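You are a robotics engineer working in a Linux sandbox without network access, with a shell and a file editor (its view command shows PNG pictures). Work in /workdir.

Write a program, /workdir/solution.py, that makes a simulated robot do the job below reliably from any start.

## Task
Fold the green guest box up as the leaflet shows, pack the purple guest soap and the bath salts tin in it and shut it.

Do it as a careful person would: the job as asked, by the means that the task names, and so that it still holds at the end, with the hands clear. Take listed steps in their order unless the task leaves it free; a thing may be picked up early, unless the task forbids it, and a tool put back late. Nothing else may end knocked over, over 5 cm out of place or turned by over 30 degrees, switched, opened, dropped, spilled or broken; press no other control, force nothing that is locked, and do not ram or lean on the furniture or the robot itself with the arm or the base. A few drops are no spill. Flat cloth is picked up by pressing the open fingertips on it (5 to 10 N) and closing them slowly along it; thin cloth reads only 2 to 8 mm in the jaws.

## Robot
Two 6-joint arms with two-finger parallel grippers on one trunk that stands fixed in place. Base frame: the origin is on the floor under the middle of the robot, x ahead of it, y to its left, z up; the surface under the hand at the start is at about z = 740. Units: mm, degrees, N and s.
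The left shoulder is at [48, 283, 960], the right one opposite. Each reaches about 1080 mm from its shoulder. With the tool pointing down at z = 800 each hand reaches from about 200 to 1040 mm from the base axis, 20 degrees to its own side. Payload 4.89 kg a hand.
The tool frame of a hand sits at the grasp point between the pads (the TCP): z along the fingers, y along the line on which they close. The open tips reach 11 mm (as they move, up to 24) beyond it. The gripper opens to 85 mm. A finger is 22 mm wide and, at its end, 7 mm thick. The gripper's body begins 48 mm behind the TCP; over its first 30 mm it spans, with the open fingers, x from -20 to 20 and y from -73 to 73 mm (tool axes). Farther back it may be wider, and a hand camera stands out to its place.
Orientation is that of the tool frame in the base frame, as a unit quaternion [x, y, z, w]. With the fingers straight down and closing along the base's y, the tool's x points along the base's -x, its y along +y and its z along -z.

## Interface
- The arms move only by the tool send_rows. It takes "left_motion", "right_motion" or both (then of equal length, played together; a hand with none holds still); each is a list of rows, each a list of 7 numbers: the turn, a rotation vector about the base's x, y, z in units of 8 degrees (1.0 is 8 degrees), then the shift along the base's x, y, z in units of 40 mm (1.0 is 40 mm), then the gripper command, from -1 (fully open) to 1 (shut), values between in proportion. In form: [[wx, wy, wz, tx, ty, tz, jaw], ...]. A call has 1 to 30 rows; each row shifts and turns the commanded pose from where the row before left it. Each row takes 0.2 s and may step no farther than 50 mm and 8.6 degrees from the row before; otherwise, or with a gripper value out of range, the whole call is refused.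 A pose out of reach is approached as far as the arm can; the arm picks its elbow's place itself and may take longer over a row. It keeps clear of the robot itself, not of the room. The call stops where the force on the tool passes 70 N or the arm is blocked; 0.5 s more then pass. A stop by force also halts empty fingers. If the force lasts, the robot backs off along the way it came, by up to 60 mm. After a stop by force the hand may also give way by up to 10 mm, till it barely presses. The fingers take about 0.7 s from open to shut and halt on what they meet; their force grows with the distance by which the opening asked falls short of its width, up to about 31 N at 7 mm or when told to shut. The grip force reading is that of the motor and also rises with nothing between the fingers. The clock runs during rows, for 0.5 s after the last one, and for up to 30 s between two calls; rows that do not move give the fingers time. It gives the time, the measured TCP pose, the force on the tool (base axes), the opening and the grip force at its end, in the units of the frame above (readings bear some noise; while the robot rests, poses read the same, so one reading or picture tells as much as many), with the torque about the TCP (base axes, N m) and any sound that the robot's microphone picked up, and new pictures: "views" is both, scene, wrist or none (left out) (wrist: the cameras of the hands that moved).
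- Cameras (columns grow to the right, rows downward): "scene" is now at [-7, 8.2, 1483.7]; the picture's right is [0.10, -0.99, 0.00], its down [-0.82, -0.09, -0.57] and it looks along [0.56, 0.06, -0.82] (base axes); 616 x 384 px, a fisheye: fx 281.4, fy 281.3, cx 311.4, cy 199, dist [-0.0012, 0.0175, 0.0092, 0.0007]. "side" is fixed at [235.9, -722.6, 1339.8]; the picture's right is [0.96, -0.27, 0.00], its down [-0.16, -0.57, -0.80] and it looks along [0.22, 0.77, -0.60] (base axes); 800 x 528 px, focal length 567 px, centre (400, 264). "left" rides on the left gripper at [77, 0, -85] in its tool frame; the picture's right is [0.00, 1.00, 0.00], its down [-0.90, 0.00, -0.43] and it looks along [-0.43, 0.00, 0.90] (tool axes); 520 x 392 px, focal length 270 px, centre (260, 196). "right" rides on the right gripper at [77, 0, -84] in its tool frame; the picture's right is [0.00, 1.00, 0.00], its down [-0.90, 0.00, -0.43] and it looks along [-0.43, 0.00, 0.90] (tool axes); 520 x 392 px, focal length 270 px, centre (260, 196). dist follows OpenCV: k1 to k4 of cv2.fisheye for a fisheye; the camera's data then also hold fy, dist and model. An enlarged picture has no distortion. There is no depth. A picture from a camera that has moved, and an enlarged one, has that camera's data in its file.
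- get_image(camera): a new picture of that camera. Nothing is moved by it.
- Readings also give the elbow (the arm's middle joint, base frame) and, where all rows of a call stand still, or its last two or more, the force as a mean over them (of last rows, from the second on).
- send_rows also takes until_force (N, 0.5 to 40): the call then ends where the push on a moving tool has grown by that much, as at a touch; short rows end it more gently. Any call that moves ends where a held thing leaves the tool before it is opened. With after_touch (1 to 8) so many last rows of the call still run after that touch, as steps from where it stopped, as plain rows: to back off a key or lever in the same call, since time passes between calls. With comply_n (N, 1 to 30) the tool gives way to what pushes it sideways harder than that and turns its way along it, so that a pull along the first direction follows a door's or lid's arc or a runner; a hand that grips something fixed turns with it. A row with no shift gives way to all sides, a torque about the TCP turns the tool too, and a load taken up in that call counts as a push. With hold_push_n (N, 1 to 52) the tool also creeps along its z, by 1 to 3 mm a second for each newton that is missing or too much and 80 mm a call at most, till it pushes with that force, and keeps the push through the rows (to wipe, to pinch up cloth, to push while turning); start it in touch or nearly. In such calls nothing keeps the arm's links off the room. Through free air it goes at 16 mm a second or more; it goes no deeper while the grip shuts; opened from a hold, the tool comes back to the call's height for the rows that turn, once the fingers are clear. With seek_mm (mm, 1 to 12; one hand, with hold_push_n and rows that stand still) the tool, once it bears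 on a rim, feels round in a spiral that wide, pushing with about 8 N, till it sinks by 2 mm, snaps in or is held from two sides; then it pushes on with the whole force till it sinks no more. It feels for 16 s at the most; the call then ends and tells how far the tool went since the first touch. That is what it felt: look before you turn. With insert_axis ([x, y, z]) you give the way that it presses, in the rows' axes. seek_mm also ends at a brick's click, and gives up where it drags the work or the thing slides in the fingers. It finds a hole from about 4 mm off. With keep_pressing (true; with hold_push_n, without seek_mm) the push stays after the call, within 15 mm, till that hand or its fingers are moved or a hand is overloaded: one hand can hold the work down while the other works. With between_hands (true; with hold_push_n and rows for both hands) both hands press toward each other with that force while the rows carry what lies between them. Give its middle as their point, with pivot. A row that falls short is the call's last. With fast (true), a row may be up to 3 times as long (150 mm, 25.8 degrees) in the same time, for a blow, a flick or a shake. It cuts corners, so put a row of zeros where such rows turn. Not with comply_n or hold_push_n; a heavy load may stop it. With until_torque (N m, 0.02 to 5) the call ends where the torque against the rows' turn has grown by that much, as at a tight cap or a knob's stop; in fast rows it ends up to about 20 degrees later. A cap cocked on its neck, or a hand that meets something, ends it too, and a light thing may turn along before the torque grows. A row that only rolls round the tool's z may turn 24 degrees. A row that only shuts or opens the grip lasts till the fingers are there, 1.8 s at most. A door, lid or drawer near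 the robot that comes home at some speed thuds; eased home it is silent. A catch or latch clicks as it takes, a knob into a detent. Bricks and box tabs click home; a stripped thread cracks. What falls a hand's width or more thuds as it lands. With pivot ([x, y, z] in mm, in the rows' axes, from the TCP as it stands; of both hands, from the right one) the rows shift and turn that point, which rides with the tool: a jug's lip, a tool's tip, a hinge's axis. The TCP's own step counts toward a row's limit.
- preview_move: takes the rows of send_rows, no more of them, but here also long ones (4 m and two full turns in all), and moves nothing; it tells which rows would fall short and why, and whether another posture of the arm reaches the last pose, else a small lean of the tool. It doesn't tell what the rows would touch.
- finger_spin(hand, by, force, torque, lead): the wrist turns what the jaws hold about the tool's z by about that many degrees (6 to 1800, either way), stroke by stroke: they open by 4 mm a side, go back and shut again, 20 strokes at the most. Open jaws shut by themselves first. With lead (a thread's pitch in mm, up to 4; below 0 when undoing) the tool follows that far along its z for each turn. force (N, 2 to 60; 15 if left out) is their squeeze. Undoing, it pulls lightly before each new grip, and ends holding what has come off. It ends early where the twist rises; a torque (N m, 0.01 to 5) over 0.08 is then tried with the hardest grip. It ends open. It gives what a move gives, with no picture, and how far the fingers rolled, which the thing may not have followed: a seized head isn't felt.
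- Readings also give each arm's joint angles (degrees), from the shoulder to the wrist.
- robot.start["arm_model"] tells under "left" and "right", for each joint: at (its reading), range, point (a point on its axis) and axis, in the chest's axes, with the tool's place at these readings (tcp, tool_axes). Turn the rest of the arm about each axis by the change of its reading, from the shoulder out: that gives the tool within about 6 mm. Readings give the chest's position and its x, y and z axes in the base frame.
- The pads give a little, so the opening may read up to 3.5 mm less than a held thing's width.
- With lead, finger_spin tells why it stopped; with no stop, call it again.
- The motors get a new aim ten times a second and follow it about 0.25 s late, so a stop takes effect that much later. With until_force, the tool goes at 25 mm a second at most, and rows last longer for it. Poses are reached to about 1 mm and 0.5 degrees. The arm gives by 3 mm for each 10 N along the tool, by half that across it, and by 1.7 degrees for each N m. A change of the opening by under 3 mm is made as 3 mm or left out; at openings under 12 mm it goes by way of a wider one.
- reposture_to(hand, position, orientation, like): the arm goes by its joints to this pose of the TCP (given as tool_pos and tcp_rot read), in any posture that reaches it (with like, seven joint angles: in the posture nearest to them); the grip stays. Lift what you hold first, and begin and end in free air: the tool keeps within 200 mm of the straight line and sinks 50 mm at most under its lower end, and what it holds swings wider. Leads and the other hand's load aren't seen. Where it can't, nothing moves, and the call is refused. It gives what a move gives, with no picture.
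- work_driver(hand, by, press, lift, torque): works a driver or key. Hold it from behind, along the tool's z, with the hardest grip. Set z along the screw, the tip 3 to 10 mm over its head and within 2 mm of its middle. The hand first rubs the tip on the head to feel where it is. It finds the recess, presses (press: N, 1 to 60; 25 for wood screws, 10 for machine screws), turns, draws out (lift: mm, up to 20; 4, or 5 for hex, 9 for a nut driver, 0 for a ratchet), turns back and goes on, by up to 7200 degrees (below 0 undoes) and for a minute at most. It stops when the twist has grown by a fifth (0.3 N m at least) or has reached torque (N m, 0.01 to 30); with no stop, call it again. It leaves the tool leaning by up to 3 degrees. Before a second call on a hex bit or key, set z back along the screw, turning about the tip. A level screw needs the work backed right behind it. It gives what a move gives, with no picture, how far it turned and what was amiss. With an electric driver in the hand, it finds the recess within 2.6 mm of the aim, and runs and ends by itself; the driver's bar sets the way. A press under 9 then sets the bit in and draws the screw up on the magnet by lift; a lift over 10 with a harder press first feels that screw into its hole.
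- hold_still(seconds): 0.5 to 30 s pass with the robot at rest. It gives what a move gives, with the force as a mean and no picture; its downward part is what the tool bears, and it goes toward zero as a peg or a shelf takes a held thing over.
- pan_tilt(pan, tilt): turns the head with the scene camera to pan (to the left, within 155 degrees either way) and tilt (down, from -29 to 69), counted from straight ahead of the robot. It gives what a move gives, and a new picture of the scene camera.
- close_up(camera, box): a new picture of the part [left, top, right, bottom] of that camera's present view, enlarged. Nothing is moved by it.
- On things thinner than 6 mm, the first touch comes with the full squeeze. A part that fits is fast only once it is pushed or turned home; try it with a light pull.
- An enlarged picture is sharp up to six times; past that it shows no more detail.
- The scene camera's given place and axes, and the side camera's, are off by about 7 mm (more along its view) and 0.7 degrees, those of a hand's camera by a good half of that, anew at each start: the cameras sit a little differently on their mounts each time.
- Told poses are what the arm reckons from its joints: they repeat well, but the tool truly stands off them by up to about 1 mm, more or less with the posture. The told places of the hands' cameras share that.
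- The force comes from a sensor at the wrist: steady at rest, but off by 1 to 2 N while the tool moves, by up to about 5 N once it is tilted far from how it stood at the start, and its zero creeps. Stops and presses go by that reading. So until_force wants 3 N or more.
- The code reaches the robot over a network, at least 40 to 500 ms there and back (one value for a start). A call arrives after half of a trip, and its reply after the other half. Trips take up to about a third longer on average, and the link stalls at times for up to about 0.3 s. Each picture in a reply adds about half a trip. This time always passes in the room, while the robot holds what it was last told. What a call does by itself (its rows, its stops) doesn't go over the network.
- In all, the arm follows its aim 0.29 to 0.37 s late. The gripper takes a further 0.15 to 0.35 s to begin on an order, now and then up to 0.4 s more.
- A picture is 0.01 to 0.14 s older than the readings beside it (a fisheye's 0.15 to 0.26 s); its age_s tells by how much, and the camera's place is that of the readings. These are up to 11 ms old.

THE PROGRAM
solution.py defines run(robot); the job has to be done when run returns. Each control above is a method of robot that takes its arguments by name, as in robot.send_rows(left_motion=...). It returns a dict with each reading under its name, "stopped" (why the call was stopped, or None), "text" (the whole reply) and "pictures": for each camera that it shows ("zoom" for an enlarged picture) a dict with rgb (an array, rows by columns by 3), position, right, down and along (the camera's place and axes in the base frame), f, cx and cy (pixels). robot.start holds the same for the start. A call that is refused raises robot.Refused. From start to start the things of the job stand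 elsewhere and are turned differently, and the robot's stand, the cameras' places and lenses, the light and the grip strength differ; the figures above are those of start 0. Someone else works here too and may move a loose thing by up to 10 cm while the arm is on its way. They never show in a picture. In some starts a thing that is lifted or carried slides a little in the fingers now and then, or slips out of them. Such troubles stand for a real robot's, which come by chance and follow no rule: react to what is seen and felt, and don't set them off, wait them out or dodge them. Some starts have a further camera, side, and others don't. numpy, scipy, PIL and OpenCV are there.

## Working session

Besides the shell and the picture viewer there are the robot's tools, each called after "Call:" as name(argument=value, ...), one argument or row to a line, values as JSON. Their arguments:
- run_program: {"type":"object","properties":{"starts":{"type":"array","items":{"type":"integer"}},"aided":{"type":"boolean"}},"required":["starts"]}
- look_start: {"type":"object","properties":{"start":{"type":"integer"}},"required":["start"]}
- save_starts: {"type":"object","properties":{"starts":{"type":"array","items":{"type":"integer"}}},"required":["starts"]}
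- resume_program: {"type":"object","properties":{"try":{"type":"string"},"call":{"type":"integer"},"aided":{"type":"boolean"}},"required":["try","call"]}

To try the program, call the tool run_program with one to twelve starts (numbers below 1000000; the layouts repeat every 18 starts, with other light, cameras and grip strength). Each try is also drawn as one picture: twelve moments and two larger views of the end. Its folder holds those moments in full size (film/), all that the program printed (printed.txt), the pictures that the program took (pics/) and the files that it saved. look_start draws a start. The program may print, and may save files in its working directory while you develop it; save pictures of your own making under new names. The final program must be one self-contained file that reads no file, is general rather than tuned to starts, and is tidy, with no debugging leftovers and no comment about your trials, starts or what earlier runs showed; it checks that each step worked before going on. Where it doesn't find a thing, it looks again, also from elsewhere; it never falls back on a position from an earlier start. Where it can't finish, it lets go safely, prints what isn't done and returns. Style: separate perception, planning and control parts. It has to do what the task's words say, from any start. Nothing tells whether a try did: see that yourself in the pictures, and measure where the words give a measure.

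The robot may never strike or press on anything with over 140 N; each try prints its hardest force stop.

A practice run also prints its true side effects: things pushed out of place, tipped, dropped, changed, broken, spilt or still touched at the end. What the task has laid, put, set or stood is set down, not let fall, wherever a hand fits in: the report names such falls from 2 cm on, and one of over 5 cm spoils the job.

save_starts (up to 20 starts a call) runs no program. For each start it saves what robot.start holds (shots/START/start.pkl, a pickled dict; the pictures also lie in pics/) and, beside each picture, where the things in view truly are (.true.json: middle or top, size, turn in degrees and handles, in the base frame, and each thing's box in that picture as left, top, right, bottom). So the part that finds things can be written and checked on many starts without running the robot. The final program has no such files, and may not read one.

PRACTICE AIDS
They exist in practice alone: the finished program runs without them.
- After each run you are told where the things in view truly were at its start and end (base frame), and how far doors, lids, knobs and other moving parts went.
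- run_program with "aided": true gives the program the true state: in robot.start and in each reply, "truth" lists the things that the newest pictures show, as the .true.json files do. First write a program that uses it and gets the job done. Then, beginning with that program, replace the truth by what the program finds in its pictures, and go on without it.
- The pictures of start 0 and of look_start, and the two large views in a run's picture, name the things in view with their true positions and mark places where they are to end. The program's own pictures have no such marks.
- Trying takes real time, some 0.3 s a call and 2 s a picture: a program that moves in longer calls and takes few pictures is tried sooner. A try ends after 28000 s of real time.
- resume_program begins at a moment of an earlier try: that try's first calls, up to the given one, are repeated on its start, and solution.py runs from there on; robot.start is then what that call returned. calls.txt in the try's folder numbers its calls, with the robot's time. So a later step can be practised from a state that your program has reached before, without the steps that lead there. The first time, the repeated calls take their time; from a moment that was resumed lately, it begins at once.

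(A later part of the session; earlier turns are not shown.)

```bash
cd /workdir && cat src/4_planning.py src/5_control.py
```

```text
# ======================================================================================
# Planning: paths in the box's frame, and where on the table the box has to lie for them
# ======================================================================================

OWN_SIDE = {'left': V, 'right': -V}
SHOULDER = {'left': vec(60, 420, 960), 'right': vec(60, -420, 960)}
CLEAR = 100


def pointing(camera, lean=0, toward=V):
    """Fingers down, the hand's camera on the side camera, the hand leaning toward a side."""
    upright = Rotation.from_matrix(np.column_stack([camera, np.cross(-Z, camera), -Z]))
    return turn(np.cross(Z, toward), lean) * upright


def tips_at(point, R, opening=0):
    return Pose(np.asarray(point, float) - R.apply(Z) * finger_reach(opening), R, opening)


def parked(hand):
    """A pose beside the box, out of the other hand's way."""
    return tips_at((-20, 210 if hand == 'left' else -300, 150), pointing(OWN_SIDE[hand]))


def overviews(hand):
    """Poses from which a hand's camera sees the blank from three sides."""
    views = [tips_at((0, -60, 190), pointing(-V)), tips_at((10, -50, 210), pointing(-U)),
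             tips_at((0, -20, 190), pointing(V))]
    return views if hand == 'right' else views[::-1]


def pressing(hand, u, v, lean=30, opening=32):
    """The slightly open fingers set on flat card by their lower edges."""
    R = pointing(OWN_SIDE[hand], lean, OWN_SIDE[hand])
    return tips_at(vec(u, v, CARD) - 11 * R.apply(U), R, opening)


class EdgeFold:
    """Folds a flat panel by its free edge, with the narrow faces of two slightly open fingers.

    One finger lifts the edge by friction as the hand rolls; the other, still at the table, then
    gets under it. The crease springs back by about half, so the panel is folded on to `over`.
    """
    OPENING = 24
    CORNERS = vec(*[(x, y, 0) for x in (-11, 11) for y in (-17.2, 17.2)])

    def __init__(self, hand, hinge, out, length, camera, side, over, rest, dwell=1):
        self.hand, self.hinge, self.out, self.length = hand, vec(*hinge, 0), out, length
        self.camera, self.side, self.over, self.rest, self.dwell = camera, side, over, rest, dwell

    def pose(self, x, z, roll=12, yaw=-5):
        """The fingers' nearest corner x from the crease, their lowest z over the table."""
        R = (turn(np.cross(self.side, self.out), yaw) * turn(np.cross(self.out, Z), 1)
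             * pointing(self.camera, roll, self.side))
        corners = R.apply(self.CORNERS)
        point = self.hinge + (x - (corners @ self.out).min()) * self.out + (z - corners[:, 2].min()) * Z
        return tips_at(point, R, self.OPENING)

    def beside(self, gap, z):
        return self.pose(self.length + gap, z, -1, 4)

    def lowest(self, pose):
        return (pose.tips + pose.R.apply(self.CORNERS))[:, 2].min()

    def arc(self, angle, squeeze=0, overlap=12):
        along, normal = vec(cosd(angle), sind(angle)), vec(sind(angle), -cosd(angle))
        if angle < 90:
            return self.pose(self.length * along[0] + .75 * normal[0] - squeeze,
                             max(1, self.length * along[1] + .75 - overlap))
        return self.pose(*(vec(0, .75) + (self.length - overlap) * along + .75 * normal))

    def handover(self, skim):
        steps = [(0, skim, 1, 4), (.1, .6, 4, 4), (.2, .8, 8, 4), (.4, 1, 12, 4), (.8, 1, 12, 0), (1.4, 1, 12, -5)]
        return ([self.pose(self.length - x, *rest) for x, *rest in steps]
                + [self.arc(angle, 1.2, 6.5) for angle in (11, 16, 21, 27, 33)])

    def overfold(self, dwell):
        angles = np.linspace(72, self.over, int(np.ceil((self.over - 72) / 15)) + 1)
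        return ([self.arc(42, 2, 7), self.arc(52, 1.5, 9), self.arc(62, .5, 11)]
                + [self.arc(angle) for angle in angles] + [self.arc(self.over)] * dwell)

    def retreat(self):
        back = self.rest - 8
        path = [self.arc(angle) for angle in np.arange(self.over - 20, back, -20)] + [self.arc(back)]
        path.append(path[-1].moved(8 * self.out))
        return path + [path[-1].at_height(CLEAR)]

    def key_poses(self):
        return [self.beside(6, 0), self.pose(self.length, 1), self.arc(33), self.arc(64)]


FOLDS = {
    'near side': EdgeFold('right', (-81, -22), -U, 54.4, -U, -V, over=146, rest=74),
    'far side': EdgeFold('right', (81, -25), U, 54.4, -U, -V, over=146, rest=74),
    'inner wall': EdgeFold('left', (0, 120.7), V, 51.6, V, -U, over=72, rest=32),
    # The wings have to rest past upright, or they land on the sides' top edges.
    'near wing': EdgeFold('right', (-77.4, -190), -U, 48.3, -U, -V, over=180, rest=94, dwell=5),
    'far wing': EdgeFold('right', (77.4, -190), U, 48.3, -U, -V, over=180, rest=94, dwell=5),
    # The flap is left springy: it presses on the front wall, and that keeps the lid shut.
    'flap': EdgeFold('right', (0, -233), -V, 46.3, -V, U, over=100, rest=51),
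}
EARS = {'near back ear': (-1, -1), 'far back ear': (1, -1), 'near front ear': (-1, 1), 'far front ear': (1, 1)}


def ear_path(name):
    """One finger backs the side from within while the other sweeps the ear round and closes on it."""
    su, sv = EARS[name]
    inward, ahead, hinge = -su * U, sv * V, vec(81 * su, 59.6 * sv, 23)

    def at(angle):
        along = inward * sind(angle) + ahead * cosd(angle)
        normal = ahead * sind(angle) - inward * cosd(angle)
        contact = 40 * along + .75 * normal + 11 * ahead - 12 * inward * np.clip((105 - angle) / 30, 0, 1)
        opening = contact @ inward + np.interp(angle, [105, 135], [30, .75])
        opening = max(16, opening) if angle < 150 else opening
        return tips_at(hinge + contact - inward * opening / 2, pointing(ahead), opening)

    sweep = [at(angle) for angle in (*range(0, 136, 15), 148, 158, 158, 158, 135, 105, 105)]
    return [sweep[0].moved(-20 * inward)] + sweep + [sweep[-1].moved(20 * Z), sweep[-1].at_height(CLEAR)]


def rolling(wall, inner, depth, lean=0, opening=0, slack=0):
    """One finger on the inner wall's outer face, depth from its crease; opening None backs the wall."""
    def along(angle):
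        return cosd(angle) * V + sind(angle) * Z

    def normal(angle):
        return sind(angle) * V - cosd(angle) * Z

    foot = vec(0, 62, .75)
    crease = foot + 54 * along(wall) + 4.7 * along(wall + np.interp(inner, [0, 50, 140, 180], [0, 12, 14, 45]))
    angle = wall + inner
    across, up = cosd(lean) * V - sind(lean) * Z, sind(lean) * V + cosd(lean) * Z
    if angle < 90:
        edge = crease + 51.6 * along(angle) + .75 * normal(angle)
        tip = edge + 12 * across - min(20 if angle < 60 else 15, edge[2] - 2.5) * up
    else:
        bulges = [-y * across + s * up for y, s in ((0, 0), (5.2, 0), (12, 6))]
        tip = crease + depth * along(angle) + .75 * normal(angle) - min(bulges, key=lambda q: q @ normal(angle))
    if opening is None:
        opening = max(0, (.75 + slack - (tip - foot) @ normal(wall)) / (across @ normal(wall)))
    return tips_at(tip + across * opening / 2, pointing(-U, lean), opening)


def front_raise():
    """Gets behind the inner wall and raises the front wall most of the way, which breaks its crease."""
    return [tips_at((0, 186, 20), pointing(-U)), tips_at((0, 184, 3), pointing(-U))] + [
        rolling(*step) for step in ((0, 24, 42), (4, 34, 42), (10, 43, 42), (17, 48, 42), (25, 52, 42),
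                                    (35, 52, 40), (45, 52, 38), (54, 54, 38), (63, 56, 38))]


def front_roll():
    """From beside the sprung-back wall: raises it against the ears and rolls the inner wall over them."""
    return front_raise()[3:-2] + [rolling(*step) for step in (
        (53, 60, 38, 0, 12), (61, 63, 38, 2, 22), (69, 66, 38, 6, 32), (77, 68, 37, 10, 40),
        (84, 72, 36, 16, None, 10), (87, 82, 36, 21, None, 4), (89, 94, 36, 24, None, 2),
        (89, 106, 36, 24, None, 1), (90, 118, 36, 21, None), (90, 132, 36, 16, None),
        (90, 146, 36, 11, None), (90, 158, 36, 6, None), (90, 168, 36, 2, None))]


def front_seat(tilt, palm, opening):
    """The rolled wall between the fingers, the hand tilted along it, the palm's edge at height palm."""
    point = (-36 * sind(tilt), 63.2 - np.clip(opening, 6, 8.8) / 2, palm - 72 * cosd(tilt) + 20 * sind(tilt))
    return tips_at(point, pointing(-U, tilt, U), opening)


def drawing(sides, above):
    """Two fingers on the back ears' top edges; closing them draws the sides upright."""
    u = 81 + 46.3 * cosd(sides) - 51.5 * sind(sides)
    z = .75 + 46.3 * sind(sides) + 51.5 * cosd(sides)
    return tips_at((0, -62, z + above), pointing(-V, 8, -V), min(85, 2 * (u - 3.5)))


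class LidPath:
    """Paths of the right hand that shut the lid. Angles: back wall, lid on it, flap on the lid."""
    HOLD = tips_at((48, 65, 53.7), pointing(V, 30, V), 32)
    TRACK = -50

    @staticmethod
    def along(angle):
        return vec(0, -cosd(angle), sind(angle))

    @staticmethod
    def face(angle):
        return vec(0, -sind(angle), -cosd(angle))

    def ridge(self, wall, lid):
        """The flap's crease."""
        return vec(self.TRACK, -62, .75) + WALL * self.along(wall) + LID * self.along(wall + lid)

    def rear_tip_at(self, point, lean, opening):
        return tips_at(point + opening / 2 * vec(0, cosd(lean), sind(lean)), pointing(-U, lean, -V), opening)

    def pinching(self, wall, flap, opening):
        return tips_at(self.ridge(wall, 0) + 22 * self.along(wall + flap),
                       pointing(-U, 90 - wall - flap, -V), opening)

    def pushing(self, wall, lid, behind, lean, opening=85):
        """The rear finger on the lid, behind the ridge; the flap stays between the fingers."""
        angle = wall + lid
        return self.rear_tip_at(self.ridge(wall, lid) - behind * self.along(angle) + .75 * self.face(angle),
                                lean, opening)

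    def tucking(self, wall, slope, flap, below=29, opening=57):
        """The rear finger on the lid, the front one on the flap, below the ridge."""
        angle = 180 - slope
        ridge = self.ridge(wall, angle - wall)
        front = ridge + below * self.along(angle + flap) + .75 * self.face(angle + flap)
        lean = slope - np.degrees(np.arcsin(((ridge - front) @ self.face(angle) + .75) / opening))
        return self.rear_tip_at(front - opening * vec(0, cosd(lean), sind(lean)), lean, opening)

    def swing(self, flap):
        """Holding the flap: up, to break the back wall's crease, and back to where it will rest."""
        return [self.pinching(wall, flap - wall / 4, 0) for wall in (*range(5, 90, 6), *range(82, 27, -6))]

    def straddle(self, flap):
        return ([self.pinching(28, flap - 7, opening) for opening in (40, 85, 85, 85)]
                + [self.pushing(wall, 0, behind, lean)
                   for wall, behind, lean in ((19, -30, 32), (17, -12, 42), (17, 4, 50), (18, 14, 54))])

    def upright(self):
        return [self.pushing(*step) for step in (
            (26, 0, 14, 54), (34, 0, 15, 54), (42, 0, 17, 52), (52, 0, 20, 49), (62, 0, 23, 46),
            (72, 0, 26, 44), (82, 0, 29, 42), (88, 5, 32, 42), (91, 12, 33, 42), (91, 20, 34, 42))]

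    def wings_in(self):
        return [self.pushing(91, lid, 34, lean) for lid, lean in ((28, 40), (36, 37), (43, 33))]

    def flap_in(self):
        """Pushing the flap tips the back wall a little, until the wings catch on the ears."""
        return [self.pushing(91, 43, 34, 32, opening) for opening in (74, 64)] + [self.tucking(*step) for step in (
            (90, 45, 46), (89, 44, 60), (87, 42, 74), (86, 40, 85), (85.5, 37, 95), (85.5, 33, 102),
            (85.5, 29, 105), (85.5, 25, 105, 28), (85.5, 21, 105, 26), (85.5, 17, 102, 22))]

    def down(self):
        return ([self.pushing(86, 78, 52, -2, 68), self.pushing(86, 79, 52, 0, 78)]
                + [self.pushing(wall, lid, 51, 0) for wall, lid in ((86, 80), (86, 80), (88, 82), (89, 86), (90, 89), (90, 91.5))])

    def key_poses(self):
        return [self.pinching(0, 50, 36), self.pinching(40, 40, 0), self.straddle(50)[-1], self.upright()[4]]


LID_PATH = LidPath()


def key_poses(step):
    """The hand that does a step, and its outermost poses."""
    if step in EARS:
        path = ear_path(step)
        return 'right' if EARS[step][1] < 0 else 'left', [path[0], path[5], path[8]]
    if step == 'lid':
        return 'right', LID_PATH.key_poses()
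    return FOLDS[step].hand, FOLDS[step].key_poses()


def hand_corners(pose):
    tips = [(x, y * (pose.w / 2 + 12), finger_reach(pose.w)) for x in (-11, 11) for y in (-1, 1)]
    body = [(x, y, -48) for x in (-20, 20) for y in (-66, 66)]
    return pose.p + pose.R.apply(tips + body + [(95, 0, -75)])


def elbow_room(hand, wrists, fingers):
    """How much nearer to its shoulder the wrist could come before the elbow is folded shut."""
    sign = 1 if hand == 'right' else -1
    arm = wrists - SHOULDER[hand]
    reach = np.maximum(np.hypot(arm[..., 0], arm[..., 1]), 135)
    heading = np.arctan2(arm[..., 1], arm[..., 0]) - sign * np.arcsin(134 / reach)
    outward = fingers[..., 0] * np.cos(heading) + fingers[..., 1] * np.sin(heading)
    link = 100 * unit(np.stack([-fingers[..., 2], outward], -1))
    return np.hypot(np.maximum(np.sqrt(reach ** 2 - 134 ** 2) - link[..., 0], 0), arm[..., 2] - link[..., 1]) - 120


class Placer:
    """Finds places for the box where the hands reach and nothing else on the table is touched."""

    def __init__(self, obstacles, blank):
        self.obstacles = obstacles
        self.home = blank.place
        self.near_limit = blank.to_base(np.vstack(list(box_shape({}).values())))[:, 0].min() - 4

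    def margins(self, places, angles, steps):
        """The least room to spare at each of the places (x, y, turn) for these steps."""
        rotations = Rotation.from_rotvec(np.radians(places[:, 2:]) * Z).as_matrix()
        origins = np.column_stack([places[:, :2], np.full(len(places), TABLE)])[:, None]

        def turned(points):
            return np.einsum('nij,mj->nmi', rotations, np.asarray(points))

        shape = box_shape(angles)
        points = [np.vstack([outline, rim_points(outline, 45)[0]]) for outline in shape.values()]
        room = [(origins + turned(shape['base']))[..., 0] - self.near_limit]
        for step in steps:
            hand, poses = key_poses(step)
            points += [hand_corners(pose) for pose in poses]
            room.append(elbow_room(hand, origins + turned([pose.backed(242).p for pose in poses]),
                                   turned([pose.R.apply(Z) for pose in poses])))
            if step in FOLDS:
                room.append((origins + turned([poses[0].tips]))[..., 0] + 20 - self.near_limit)
        points = origins + turned(np.vstack(points))
        room += [obstacle.gap(points) for obstacle in self.obstacles]
        return np.hstack(room).min(1)

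    def better_place(self, box, steps):
        """A place for the first step, and if there is one, for all; None if the box may stay."""
        here = box.frame.place
        if -14 < here[2] < 29 and self.margins(here[None], box.angles, steps[:1])[0] > 6:
            return None
        grid = np.meshgrid(self.home[0] + np.arange(-60, 101, 8), self.home[1] + np.arange(-100, 181, 20),
                           np.arange(-10, 27, 4))
        places = np.stack(grid, -1).reshape(-1, 3)
        places = places[places[:, 1] < 40]
        first = self.margins(places, box.angles, steps[:1])
        good = first > min(12, first.max() - 2)
        places, first = places[good], first[good]
        later = self.margins(places, box.angles, steps)
        way = np.linalg.norm((places - here) * (1, 1, 2), axis=1)
        return Frame(*places[np.argmax(np.minimum(first, 18) + np.clip(later, 0, 18) - .06 * way)])


# ======================================================================================
# Control
# ======================================================================================

CAREFUL, BRISK, SLOW = (30, 7), (45, 8.5), (10, 2.5)


class Arms:
    """Plays paths of poses as rows, and keeps track of where each hand was last sent."""

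    def __init__(self, robot):
        self.robot = robot
        self.reading = robot.start
        self.aim = {hand: self.measured(hand) for hand in HANDS}

    def measured(self, hand):
        reading = self.reading
        return Pose(vec(*reading[hand + '_tool_pos']), Rotation.from_quat(reading[hand + '_tcp_rot']),
                    float(np.clip(reading[hand + '_gripper_width'], 0, 85)))

    def force(self, hand):
        return vec(*self.reading[hand + '_contact_force'])

    def rows(self, paths, pace):
        """Yields, row by row, each hand's row and the pose that it leads to."""
        last = dict(self.aim)
        for poses in zip(*paths.values()):
            legs = {hand: (pose.p - last[hand].p, (pose.R * last[hand].R.inv()).as_rotvec(degrees=True))
                    for hand, pose in zip(paths, poses)}
            count = int(np.ceil(max(max(np.linalg.norm(shift) / pace[0], np.linalg.norm(spin) / pace[1], .5)
                                    for shift, spin in legs.values()) - 1e-6))
            for _ in range(count):
                row = {}
                for (hand, (shift, spin)), pose in zip(legs.items(), poses):
                    R = Rotation.from_rotvec(spin / count, degrees=True) * last[hand].R
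                    last[hand] = Pose(last[hand].p + shift / count, R, pose.w)
                    jaw = float(np.clip(1 - pose.w / 42.5, -1, 1))
                    row[hand] = ((spin / count / 8).tolist() + (shift / count / 40).tolist() + [jaw], last[hand])
                yield row

    def play(self, paths, pace=CAREFUL, carrying=False, **options):
        """Runs paths of the base frame; returns why they were stopped, or None.

        Card that springs off the fingers stops a call as a lost load does; unless the hand is
        carrying something, the path then goes on.
        """
        rows = list(self.rows(paths, pace))
        while rows:
            batch = rows[:30]
            self.reading = self.robot.send_rows(
                **{hand + '_motion': [row[hand][0] for row in batch] for hand in paths}, **options)
            stopped = self.reading['stopped']
            if not stopped:
                self.aim.update({hand: batch[-1][hand][1] for hand in paths})
                rows = rows[30:]
                continue
            aims = self.aim
            self.aim = {hand: self.measured(hand).opened(aims[hand].w) for hand in HANDS}
            number = re.search(r'row (\d+)', stopped)
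            done = min(int(number.group(1)), len(batch)) if number else len(batch)
            self.aim.update({hand: self.aim[hand].opened(batch[done - 1][hand][1].w) for hand in paths})
            if carrying or 'held thing left' not in stopped:
                return stopped
            rest = rows[max(min(done, len(rows) - 1), 0):]
            paths = {hand: [row[hand][1] if hand in row else aims[hand] for row in rest] for hand in HANDS}
            rows = list(self.rows(paths, pace))
        return None
```

```bash
cd /workdir && cat dev/lib.py dev/steps.py
```

```text
import json
import numpy as np
from scipy.spatial.transform import Rotation as Rot
np.set_printoptions(precision=1, suppress=True, linewidth=200)
A = lambda *a: np.array(a, float)
def unit(v):
    v = np.asarray(v, float); return v / np.linalg.norm(v)
def ori(z, y):
    z = unit(z); y = unit(np.asarray(y, float) - z * np.dot(y, z))
    return Rot.from_matrix(np.column_stack([np.cross(y, z), y, z]))
def rx(a): return Rot.from_euler('x', a, degrees=True)
def ry(a): return Rot.from_euler('y', a, degrees=True)
def rz(a): return Rot.from_euler('z', a, degrees=True)
DOWN = Rot.from_quat([0, 1, 0, 0])
def jaw(w): return float(np.clip(1 - 2 * w / 85.0, -1, 1))
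def ext(w): return -35.3 + np.sqrt(59.4 ** 2 - (w / 2 - 5.33) ** 2)
def log(*a):
    with open('log.txt', 'a') as f: print(*a, file=f)
def fm(v, n=1): return '(' + ' '.join(f'{x + 0:.{n}f}'.replace('-0.0', '0') for x in v) + ')'
QUIET = set()
def short(seen): return ' '.join(''.join(w[0] for w in n.split()).upper() + f"={t['now']:.0f}" for n, t in sorted(seen.items()) if abs(t.get('now', 0)) > 1 and n not in QUIET)
def at(tip, R, w=0, off=(0, 0, 0)):
    """waypoint that puts the point (off from the middle of the tips, tool axes) at tip"""
    return (np.asarray(tip) - R.apply(A(*off) + A(0, 0, ext(w))), R, w)
class Bot:
    def __init__(s, robot):
        s.r = robot; s.last = robot.start; s.truth = {}
        s.p = {h: A(*robot.start[h + '_tool_pos']) for h in ('left', 'right')}
        s.R = {h: Rot.from_quat(robot.start[h + '_tcp_rot']) for h in ('left', 'right')}
        s.w = {h: (lambda w: 0 if w < 2 else min(w, 85))(robot.start[h + '_gripper_width']) for h in ('left', 'right')}
        s.note(robot.start); s.n = 0; s.B = None; s.cams = {}
    def note(s, r):
        s.seen = {t['name'].replace('green guest box ', ''): t for t in r.get('truth') or []}
        s.truth.update(s.seen)
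    def sync(s, h):
        s.p[h] = A(*s.last[h + '_tool_pos']); s.R[h] = Rot.from_quat(s.last[h + '_tcp_rot'])
    def pos(s, h): return A(*s.last[h + '_tool_pos'])
    def tip(s, h): return s.pos(h) + Rot.from_quat(s.last[h + '_tcp_rot']).apply([0, 0, ext(s.last[h + '_gripper_width'])])
    def force(s, h): return A(*s.last[h + '_contact_force'])
    def rows(s, paths, step=30, turn=7):
        """paths: {hand: [(p,R,w),...]} same length"""
        n = max(len(v) for v in paths.values())
        cur = {h: (s.p[h], s.R[h], s.w[h]) for h in paths}
        out = {h: [] for h in paths}; s.owner = []
        for i in range(n):
            nxt = {}
            for h, v in paths.items():
                p, R, w = (list(v[min(i, len(v) - 1)]) + [None, None])[:3]
                nxt[h] = (cur[h][0] if p is None else np.asarray(p, float), cur[h][1] if R is None else R, cur[h][2] if w is None else w)
            k = 1
            for h in paths:
                k = max(k, int(np.ceil(np.linalg.norm(nxt[h][0] - cur[h][0]) / step - 1e-6)), int(np.ceil(np.degrees((nxt[h][1] * cur[h][1].inv()).magnitude()) / turn - 1e-6)))
            for h in paths:
                d = (nxt[h][0] - cur[h][0]) / k / 40; rv = np.degrees((nxt[h][1] * cur[h][1].inv()).as_rotvec()) / k / 8
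                out[h] += [[*map(float, rv), *map(float, d), jaw(nxt[h][2])]] * k
            cur = nxt; s.owner += [i] * k
        return out, cur
    def go(s, left=None, right=None, step=30, turn=7, views=None, tag='', carrying=False, **kw):
        paths = {h: v for h, v in (('left', left), ('right', right)) if v}
        out, cur = s.rows(paths, step, turn)
        n = len(next(iter(out.values())))
        stopped = None
        for i in range(0, n, 30):
            a = {h + '_motion': v[i:i + 30] for h, v in out.items()}
            if views and i + 30 >= n: a['views'] = views
            s.last = s.r.send_rows(**a, **kw); s.n += 1
            stopped = s.last['stopped']
            if stopped: break
        s.note(s.last)
        for h in paths: s.p[h], s.R[h], s.w[h] = cur[h]
        msg = f"#{s.n} {tag} t{s.last['clock']:.0f}"
        for h in paths:
            er = np.degrees((Rot.from_quat(s.last[h + '_tcp_rot']) * s.R[h].inv()).magnitude())
            msg += f" {h[0].upper()}{fm(s.B.inv(s.tip(h)))} e{fm(s.B.R.inv().apply(s.pos(h) - s.p[h]))} F{fm(s.B.R.inv().apply(s.force(h)), 0)}" + (f" {er:.0f}d" if er > 1.5 else '') + (f" w{s.last[h + '_gripper_width']:.1f}" if s.last[h + '_gripper_width'] > .5 else '')
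        rest = {h: [(s.p[h], s.R[h], s.w[h])] for h in s.p if h not in paths}
        if stopped or 'hold_push_n' in kw:
            for h in (s.p if stopped else paths): s.sync(h)
        extra = [l for l in s.last['text'].split('\n') if not l.startswith(('clock', 'left', 'right', 'chest', 'head', 'stops so far'))]
        extra = [e[:200] for e in extra if e and e != stopped]
        if tag or stopped or extra: log(msg, (stopped or '')[:66], *extra)
        if stopped and 'held thing left' in stopped and not carrying:
            k = s.owner[min(len(s.owner) - 1, i + int(stopped.split('row ')[1].split()[0]) - 1)]
            return s.go(**rest, **{h: v[min(k, len(v) - 1):] for h, v in paths.items()}, step=step, turn=turn, views=views, tag=tag, **kw)
        return s.last
    def pic(s, cam):
        r = s.r.get_image(camera=cam); s.n += 1; s.note(r); s.cams[cam] = r['pictures'][cam]; return r['pictures'][cam]
    def zoom(s, cam, point, size):
        c = s.cams.get(cam) or s.pic(cam)
        d = np.asarray(point) - c['position']; x, y, z = d @ c['right'], d @ c['down'], d @ c['along']
        if cam == 'scene':
            r = np.hypot(x, y); th = np.arctan2(r, z); u, v = c['cx'] + c['f'] * th * x / r, c['cy'] + c['f'] * th * y / r
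        else:
            u, v = c['cx'] + c['f'] * x / z, c['cy'] + c['f'] * y / z
        h = size / 2 * c['f'] / np.linalg.norm(d); k = 1.0 if cam == 'scene' else 0.66
        r = s.r.close_up(camera=cam, box=[max(0, int(u - h)), max(0, int(v - h * k)), min(c['rgb'].shape[1], int(u + h)), min(c['rgb'].shape[0], int(v + h * k))]); s.n += 1; s.note(r)
        return r['pictures']['zoom']
    def angles(s, tag=''):
        log(f'#{s.n}', tag, 'ANG', short(s.seen), *[('TILT', t['tilt']) for n, t in s.seen.items() if n == 'green guest box' and t['tilt']])
class Frame:
    def __init__(s, x, y, yaw, z=740.0):
        s.o = A(x, y, z); s.R = rz(yaw)
    def __call__(s, u, v, z): return s.o + s.R.apply([u, v, z])
    def inv(s, p): return s.R.inv().apply(np.asarray(p) - s.o)
POSES = [[439.3, -79.24, -1.35], [391.7, -129.51, 3.05], [343.33, -28.5, -5.98], [393.71, -115.51, 26.88], [407.51, -194.45, -27.0], [400.02, -186.45, 6.64], [362.08, -219.16, 19.12], [439.87, -98.7, 1.26], [387.8, -210.07, -8.89], [400.88, -24.38, 8.12], [365.0, -28.41, -14.86], [429.53, -28.92, -26.69], [345.56, -150.61, -4.51], [401.35, -230.7, -6.95], [391.42, -31.88, -1.29], [400.07, -29.93, 0.04], [343.39, -212.01, 17.14], [412.54, -187.03, 13.76]]
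def layout(robot):
    c = [t['centre'] for t in robot.start['truth'] if t['name'] == 'green guest box'][0]
    i = int(np.argmin([np.hypot(p[0] - c[0], p[1] - c[1]) for p in POSES]))
    return i, Frame(*POSES[i])

REF = {('green guest box', 'centre'): (0, 0), ('inside', 'top'): (0, -1.34), ('back wall', 'pivot'): (0, -62), ('front wall', 'pivot'): (0, 62), ('left side', 'pivot'): (81, 0), ('right side', 'pivot'): (-81, 0)}
FLAT = {'lid': ((0, -116.1), ['back wall']), 'lid flap': ((0, -232.95), ['back wall', 'lid']), 'left lid wing': ((77.4, -175.1), ['back wall', 'lid']), 'right lid wing': ((-77.4, -175.1), ['back wall', 'lid']),
        'wall top': ((0, 116.05), ['front wall']), 'inner wall': ((0, 120.7), ['front wall', 'wall top']), 'left back ear': ((108.7, -59.65), ['left side']), 'left front ear': ((108.7, 59.65), ['left side']),
        'right back ear': ((-108.7, -59.65), ['right side']), 'right front ear': ((-108.7, 59.65), ['right side'])}
def locate(b, cams=('scene',)):
    seen = {}
    for c in cams: b.pic(c); seen.update(b.seen)
    b.seen = seen; P = []; Q = []
    for (n, k), p in REF.items():
        if n in seen: P.append(p); Q.append(seen[n][k][:2])
    for n, (p, chain) in FLAT.items():
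        if n in seen and all(abs(b.truth.get(c, {'now': 9})['now']) < 4 for c in chain): P.append(p); Q.append(seen[n]['pivot'][:2])
    if len(P) < 2 or np.ptp(np.array(P), axis=0).max() < 50:
        b.angles('no fix'); return b.B
    P = np.array(P, float); Q = np.array(Q, float); p = P - P.mean(0); q = Q - Q.mean(0)
    a = np.degrees(np.arctan2((p[:, 0] * q[:, 1] - p[:, 1] * q[:, 0]).sum(), (p * q).sum()))
    o = Q.mean(0) - rz(a).apply([*P.mean(0), 0])[:2]
    B = Frame(*o, a)
    log(f'#{b.n} LOC moved', fm(b.B.inv(B.o)[:2]), round(np.degrees((B.R * b.B.R.inv()).as_rotvec()[2]), 1), short(seen), *[('TILT', t['tilt']) for n, t in seen.items() if n == 'green guest box' and t['tilt']])
    b.B = B
    return B
U, V, Z = A(1, 0, 0), A(0, 1, 0), A(0, 0, 1)
STILL = [(None,)]; DRY = False; DIAG = []
def sind(a): return np.sin(np.radians(a))
def cosd(a): return np.cos(np.radians(a))
def hand(cam, lean=0, toward=V):
    """box-frame orientation: fingers down, camera toward cam, body leaning toward a side"""
    return Rot.from_rotvec(np.radians(lean) * np.cross(Z, toward)) * ori(-Z, np.cross(-Z, cam))
def W(b, p, R, w=0, off=(0, 0, 0)): return at(b.B(*p), b.B.R * R, w, off)
def where(b, h, off=(0, 0, 0)): return b.B.inv(b.tip(h) + Rot.from_quat(b.last[h + '_tcp_rot']).apply(A(*off)))
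def F(b, h): return b.B.R.inv().apply(b.force(h))
def mine(h): return V if h == 'left' else -V
def hover(b, h, z=110):
    p = b.p[h].copy(); p[2] = max(p[2], 740 + z + 24); return (p,)
def move(b, h, path, tag='', **kw): return b.go(**{h: path}, step=45, turn=8.5, tag=tag, **kw)
def hold(b, h, u, v, lean=30, z=1.5, depth=10, approach=True, w=0):
    R = hand(mine(h), lean, mine(h)); o = (11, 0, 0)
    path = [hover(b, h), W(b, (u, v, 100), R, w, o)] if approach else []
    move(b, h, path + [W(b, (u, v, z + k), R, w, o) for k in (10, 3, -1, -depth / 2, -depth)], 'hold')
def unhold(b, h, z=100):
    p = b.p[h]
    move(b, h, [(p + 6 * Z, None, b.w[h] + 4), (p + 14 * Z,), (p + (z + 8) * Z,)])
class Edge:
    """poses of a slightly open hand whose fingers' narrow faces push a panel's edge"""
    def __init__(s, b, hinge, out, L, cam, side, w=24):
        s.b, s.H, s.out, s.L, s.cam, s.side, s.w = b, A(*hinge, 0), out, L, cam, side, w
        s.corners = np.array([(x, y * (w / 2 + 5.2), 0) for x in (-11, 11) for y in (-1, 1)]); s.dz = 0; s.lean = 1
    def R(s, rho, psi):
        return Rot.from_rotvec(np.radians(psi) * np.cross(s.side, s.out)) * Rot.from_rotvec(np.radians(s.lean) * np.cross(Z, -s.out)) * hand(s.cam, rho, s.side)
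    def __call__(s, x, z, rho=12, psi=-5):
        R = s.R(rho, psi); c = R.apply(s.corners)
        return W(s.b, s.H + (x - (c @ s.out).min()) * s.out + (z + s.dz - c[:, 2].min()) * Z, R, s.w)
    def where(s, h):
        c = np.array([where(s.b, h, o) for o in s.corners]) - s.H
        return (c @ s.out).min(), c[:, 2].min()
    def arc(s, t, e=0, drop=10):
        n = A(sind(t), -cosd(t)); d = A(cosd(t), sind(t))
        if t < 90: return s(s.L * d[0] + .75 * n[0] - e, max(1, s.L * d[1] + .75 - drop))
        return s(*(A(0, .75) + (s.L - drop) * d + .75 * n))
def lift(b, h, E, approach=True, gap=6, skim=.3):
    L = E.L; E.dz = 0; P = lambda x, z: E(x, z, -1, 4)
    move(b, h, ([hover(b, h), P(L + gap, 100)] if approach else []) + [P(L + gap, 12), P(L + gap, 5)])
    ez = E.where(h)[1] - 5; f0 = F(b, h)
    move(b, h, [P(L + gap, z - ez) for z in (2, 0, -1.5, -2.5)])
    zt = 0 if DRY else E.where(h)[1]; E.dz = zt - ez
    x = L - 2
    move(b, h, [P(L + gap, skim + .6), P(L + gap, skim), P(L + gap / 2, skim), P(L, skim), P(x, skim)], f'engage zt={zt:.1f}')
    for k in range(5):
        f = F(b, h) - f0; fr = f @ E.out
        if fr - .6 * max(0, f[2]) > 4.5 and fr > 6 or DRY: break
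        if E.where(h)[1] - zt > 1.4 or k == 4:
            move(b, h, [P(x, 5), P(L + gap, 12)]); return False
        x -= np.clip((8 - fr) / 2.5, .6, 2); move(b, h, [P(x, skim)], 'more')
    H = E.H; E.H = H + (x - L + 1.8) * E.out
    path = [E(L - 1.8, skim, 1, 4), E(L - 1.9, .6, 4, 4), E(L - 2, .8, 8, 4), E(L - 2.2, 1, 12, 4), E(L - 2.6, 1, 12, 0), E(L - 3.2, 1)] + [E.arc(t, 3, 6.5) for t in (11, 16, 21, 27, 33)]
    if DIAG:
        for p in path[:8]:
            b.go(**{h: [p]}, tag='diag'); b.pic('scene'); log('   ', [round(t['now'], 1) for n, t in b.seen.items() if n == DIAG[0]], fm(E.where(h)))
        path = path[8:]; DIAG.pop()
    b.go(**{h: path}, tag='handover')
    f = F(b, h) - f0; fr = f @ E.out
    if fr > 2 or DRY: return True
    E.H = H; move(b, h, [E(L + gap, 15)])
    return False
def raise_edge(b, h, E, **kw):
    for k, skim in enumerate((.3, 0, .5, -.3, .2, .6)):
        if lift(b, h, E, approach=k == 0, skim=skim, **kw): return
        locate(b)
    raise SystemExit('no lift')
def fold(b, hinge, out, L, cam, side, over, h='right', wait=1):
    E = Edge(b, hinge, out, L, cam, side); raise_edge(b, h, E)
    b.go(**{h: [E.arc(42, 2.5, 7), E.arc(52, 1.5, 9), E.arc(64, .5, 11)] + [E.arc(t, 0, 12) for t in np.linspace(76, over, 7)] + STILL * wait}, tag='over')
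    b.pic('scene'); b.angles('over')
    b.go(**{h: [E.arc(t, 0, 12) for t in np.linspace(over, 90, 4)[1:]] + [E(22, L - 12), E(22, 100)]})
def ear(b, h, su, sv, over=158, z=23, r=40):
    """su: which side (sign of u), sv: front +1 or back -1"""
    R = hand(sv * V); H = A(81 * su, 59.6 * sv, z); inw = -su * U; fw = sv * V
    def P(a):
        d2 = inw * sind(a) + fw * cosd(a); n2 = -inw * cosd(a) + fw * sind(a)
        c = H + r * d2 + 0.75 * n2 + 11 * fw - 12 * inw * np.clip((105 - a) / 30, 0, 1)
        w = max(16, (c - H) @ inw + np.interp(a, [105, 135], [30, .75])) if a < 150 else (c - H) @ inw + .75
        return W(b, c - inw * w / 2, R, w)
    p0 = P(0); s = b.B.R.apply(-inw * 20)
    move(b, h, [hover(b, h, 90), (p0[0] + s + 66 * Z, *p0[1:]), (p0[0] + s, *p0[1:])])
    b.go(**{h: [P(a) for a in (0, 15, 30, 45, 60, 75, 90, 105, 120, 135, 148, over)] + STILL * 2}, tag='ear')
    b.pic('scene'); b.angles('over')
    p = P(105)
    b.go(**{h: [P(135), p, p, (p[0] + 20 * Z,), (p[0] + 66 * Z,)]})
def park(b, h, z=130):
    v = 200 if h == 'left' else -260
    move(b, h, [hover(b, h), W(b, (-20, v, z), hand(mine(h)))])
def shot(b, u=0, v=0, size=330):
    b.zoom('scene', b.B(u, v, 20), size)
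def sides(b):
    hold(b, 'left', 15, 35, w=32)
    fold(b, (-81, -22), -U, 54.4, -U, -V, 146); locate(b)
    unhold(b, 'left', 12); hold(b, 'left', -15, 35, approach=False, w=32)
    fold(b, (81, -25), U, 54.4, -U, -V, 146)
    locate(b)
def ears(b):
    ear(b, 'right', -1, -1); ear(b, 'right', 1, -1); park(b, 'right')
    unhold(b, 'left'); park(b, 'left'); locate(b); shot(b)
    hold(b, 'right', 0, -12, lean=30, w=24)
    ear(b, 'left', -1, 1); ear(b, 'left', 1, 1); park(b, 'left'); locate(b); shot(b)
PROFILE = A((0, 0), (5.2, 0), (12, 6), (12, 35))
def front_pose(b, th, phi, d, beta, w, margin=0, cam=-U):
    """inner finger on the inner wall's outer face at d from its hinge"""
    dirn = lambda a: cosd(a) * V + sind(a) * Z
    nrm = lambda a: sind(a) * V - cosd(a) * Z
    H1 = A(0, 62, .75) + 54 * dirn(th) + 4.7 * dirn(th + np.interp(phi, [0, 50, 140, 180], [0, 12, 14, 45])); a = th + phi
    e = cosd(beta) * V - sind(beta) * Z; up = sind(beta) * V + cosd(beta) * Z
    if a < 90:
        edge = H1 + 51.6 * dirn(a) + .75 * nrm(a); drop = min(20 if a < 60 else 15, edge[2] - 2.5)
        p = edge + 12 * e - drop * up
    else:
        pts = [-y * e + s * up for y, s in PROFILE[:3]]
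        q = min(pts, key=lambda q: q @ nrm(a))
        p = H1 + d * dirn(a) + .75 * nrm(a) - q
    if w is None: w = max(0, (.75 + margin - (p - A(0, 62, .75)) @ nrm(th)) / (e @ nrm(th)))
    return W(b, p + e * w / 2, hand(cam, beta, V), w)
def front(b):
    E = Edge(b, (0, 120.7), V, 51.6, V, -U); raise_edge(b, 'left', E, gap=5)
    b.go(left=[E.arc(45, 2.5, 7), E.arc(58, 1.5, 9), E.arc(72, .5, 11), E.arc(60, 0, 13), E(62, 22)], tag='inner up')
    b.pic('scene'); b.angles('lifted')
    P = lambda *a: front_pose(b, *a)
    R = hand(-U)
    move(b, 'left', [W(b, (0, 186, 20), R)]); b.go(left=[W(b, (0, 184, 3), R)] + [P(0, 24, 42, 0, 0), P(4, 34, 42, 0, 0), P(10, 43, 42, 0, 0), P(17, 48, 42, 0, 0), P(25, 52, 42, 0, 0), P(35, 52, 40, 0, 0), P(45, 52, 38, 0, 0)], tag='raise1')
    b.pic('scene'); b.angles('45/52')
    roll(b)
def draw_sides(b, lean=8):
    R = hand(-V, lean, -V)
    def P(sig, dz):
        u = 81 + 46.3 * cosd(sig) - 51.5 * sind(sig); z = .75 + 46.3 * sind(sig) + 51.5 * cosd(sig)
        return W(b, (0, -62, z + dz), R, min(85, 2 * (u - 3.5)))
    move(b, 'right', [hover(b, 'right', 90), P(72, 35), P(72, 8)])
    b.go(right=[P(72, 2), P(72, -1.5)] + [P(s, -1.5) for s in (75, 78, 81, 84, 87, 90, 92)] + [P(92, -3), P(92, -6)] + STILL, tag='draw')
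    b.pic('scene'); b.angles('drawn')
def roll(b):
    P = lambda *a: front_pose(b, *a)
    b.go(left=[P(53, 60, 38, 0, 12), P(61, 63, 38, 2, 22), P(69, 66, 38, 6, 32), P(77, 68, 37, 10, 40), P(84, 72, 36, 16, None, 10),
               P(87, 82, 36, 21, None, 4), P(89, 94, 36, 24, None, 2), P(89, 106, 36, 24, None, 1),
               P(90, 118, 36, 21, None), P(90, 132, 36, 16, None), P(90, 146, 36, 11, None), P(90, 158, 36, 6, None), P(90, 168, 36, 2, None)] + STILL, tag='roll')
    b.pic('scene'); b.angles('90/168')
def seat(b, w=8.8):
    def T(g, z, w=w):
        """palm edge at height z"""
        R = hand(-U, g, U); return W(b, (-36 * sind(g), 63.2 - max(w, 6) / 2, z - 72 * cosd(g) + 20 * sind(g)), R, w)
    b.go(left=[T(14, 84), T(28, 74), T(40, 64), T(48, 58), T(48, 53)], tag='tilt')
    b.go(left=[T(48, 53, 4)] + STILL * 3, tag='close')
    b.pic('scene'); b.angles('closed')
    for z in (48, 44, 40, 36, 32):
        r = b.go(left=[T(48, z, 4)] + STILL, tag=f'press {z}')
        b.pic('scene'); b.angles('press')
        if 'click' in r['text'] or F(b, 'left')[2] > 50: break
    shot(b, 0, 50, 260)
    b.go(left=[T(48, 52, 4), (None, None, 24)] + STILL * 2 + [T(48, 64, 24)], tag='open')
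    b.pic('scene'); b.angles('open')
    move(b, 'left', [T(48, 64, 40), T(48, 130, 40)]); park(b, 'left'); locate(b); shot(b, 0, 50, 260)
```

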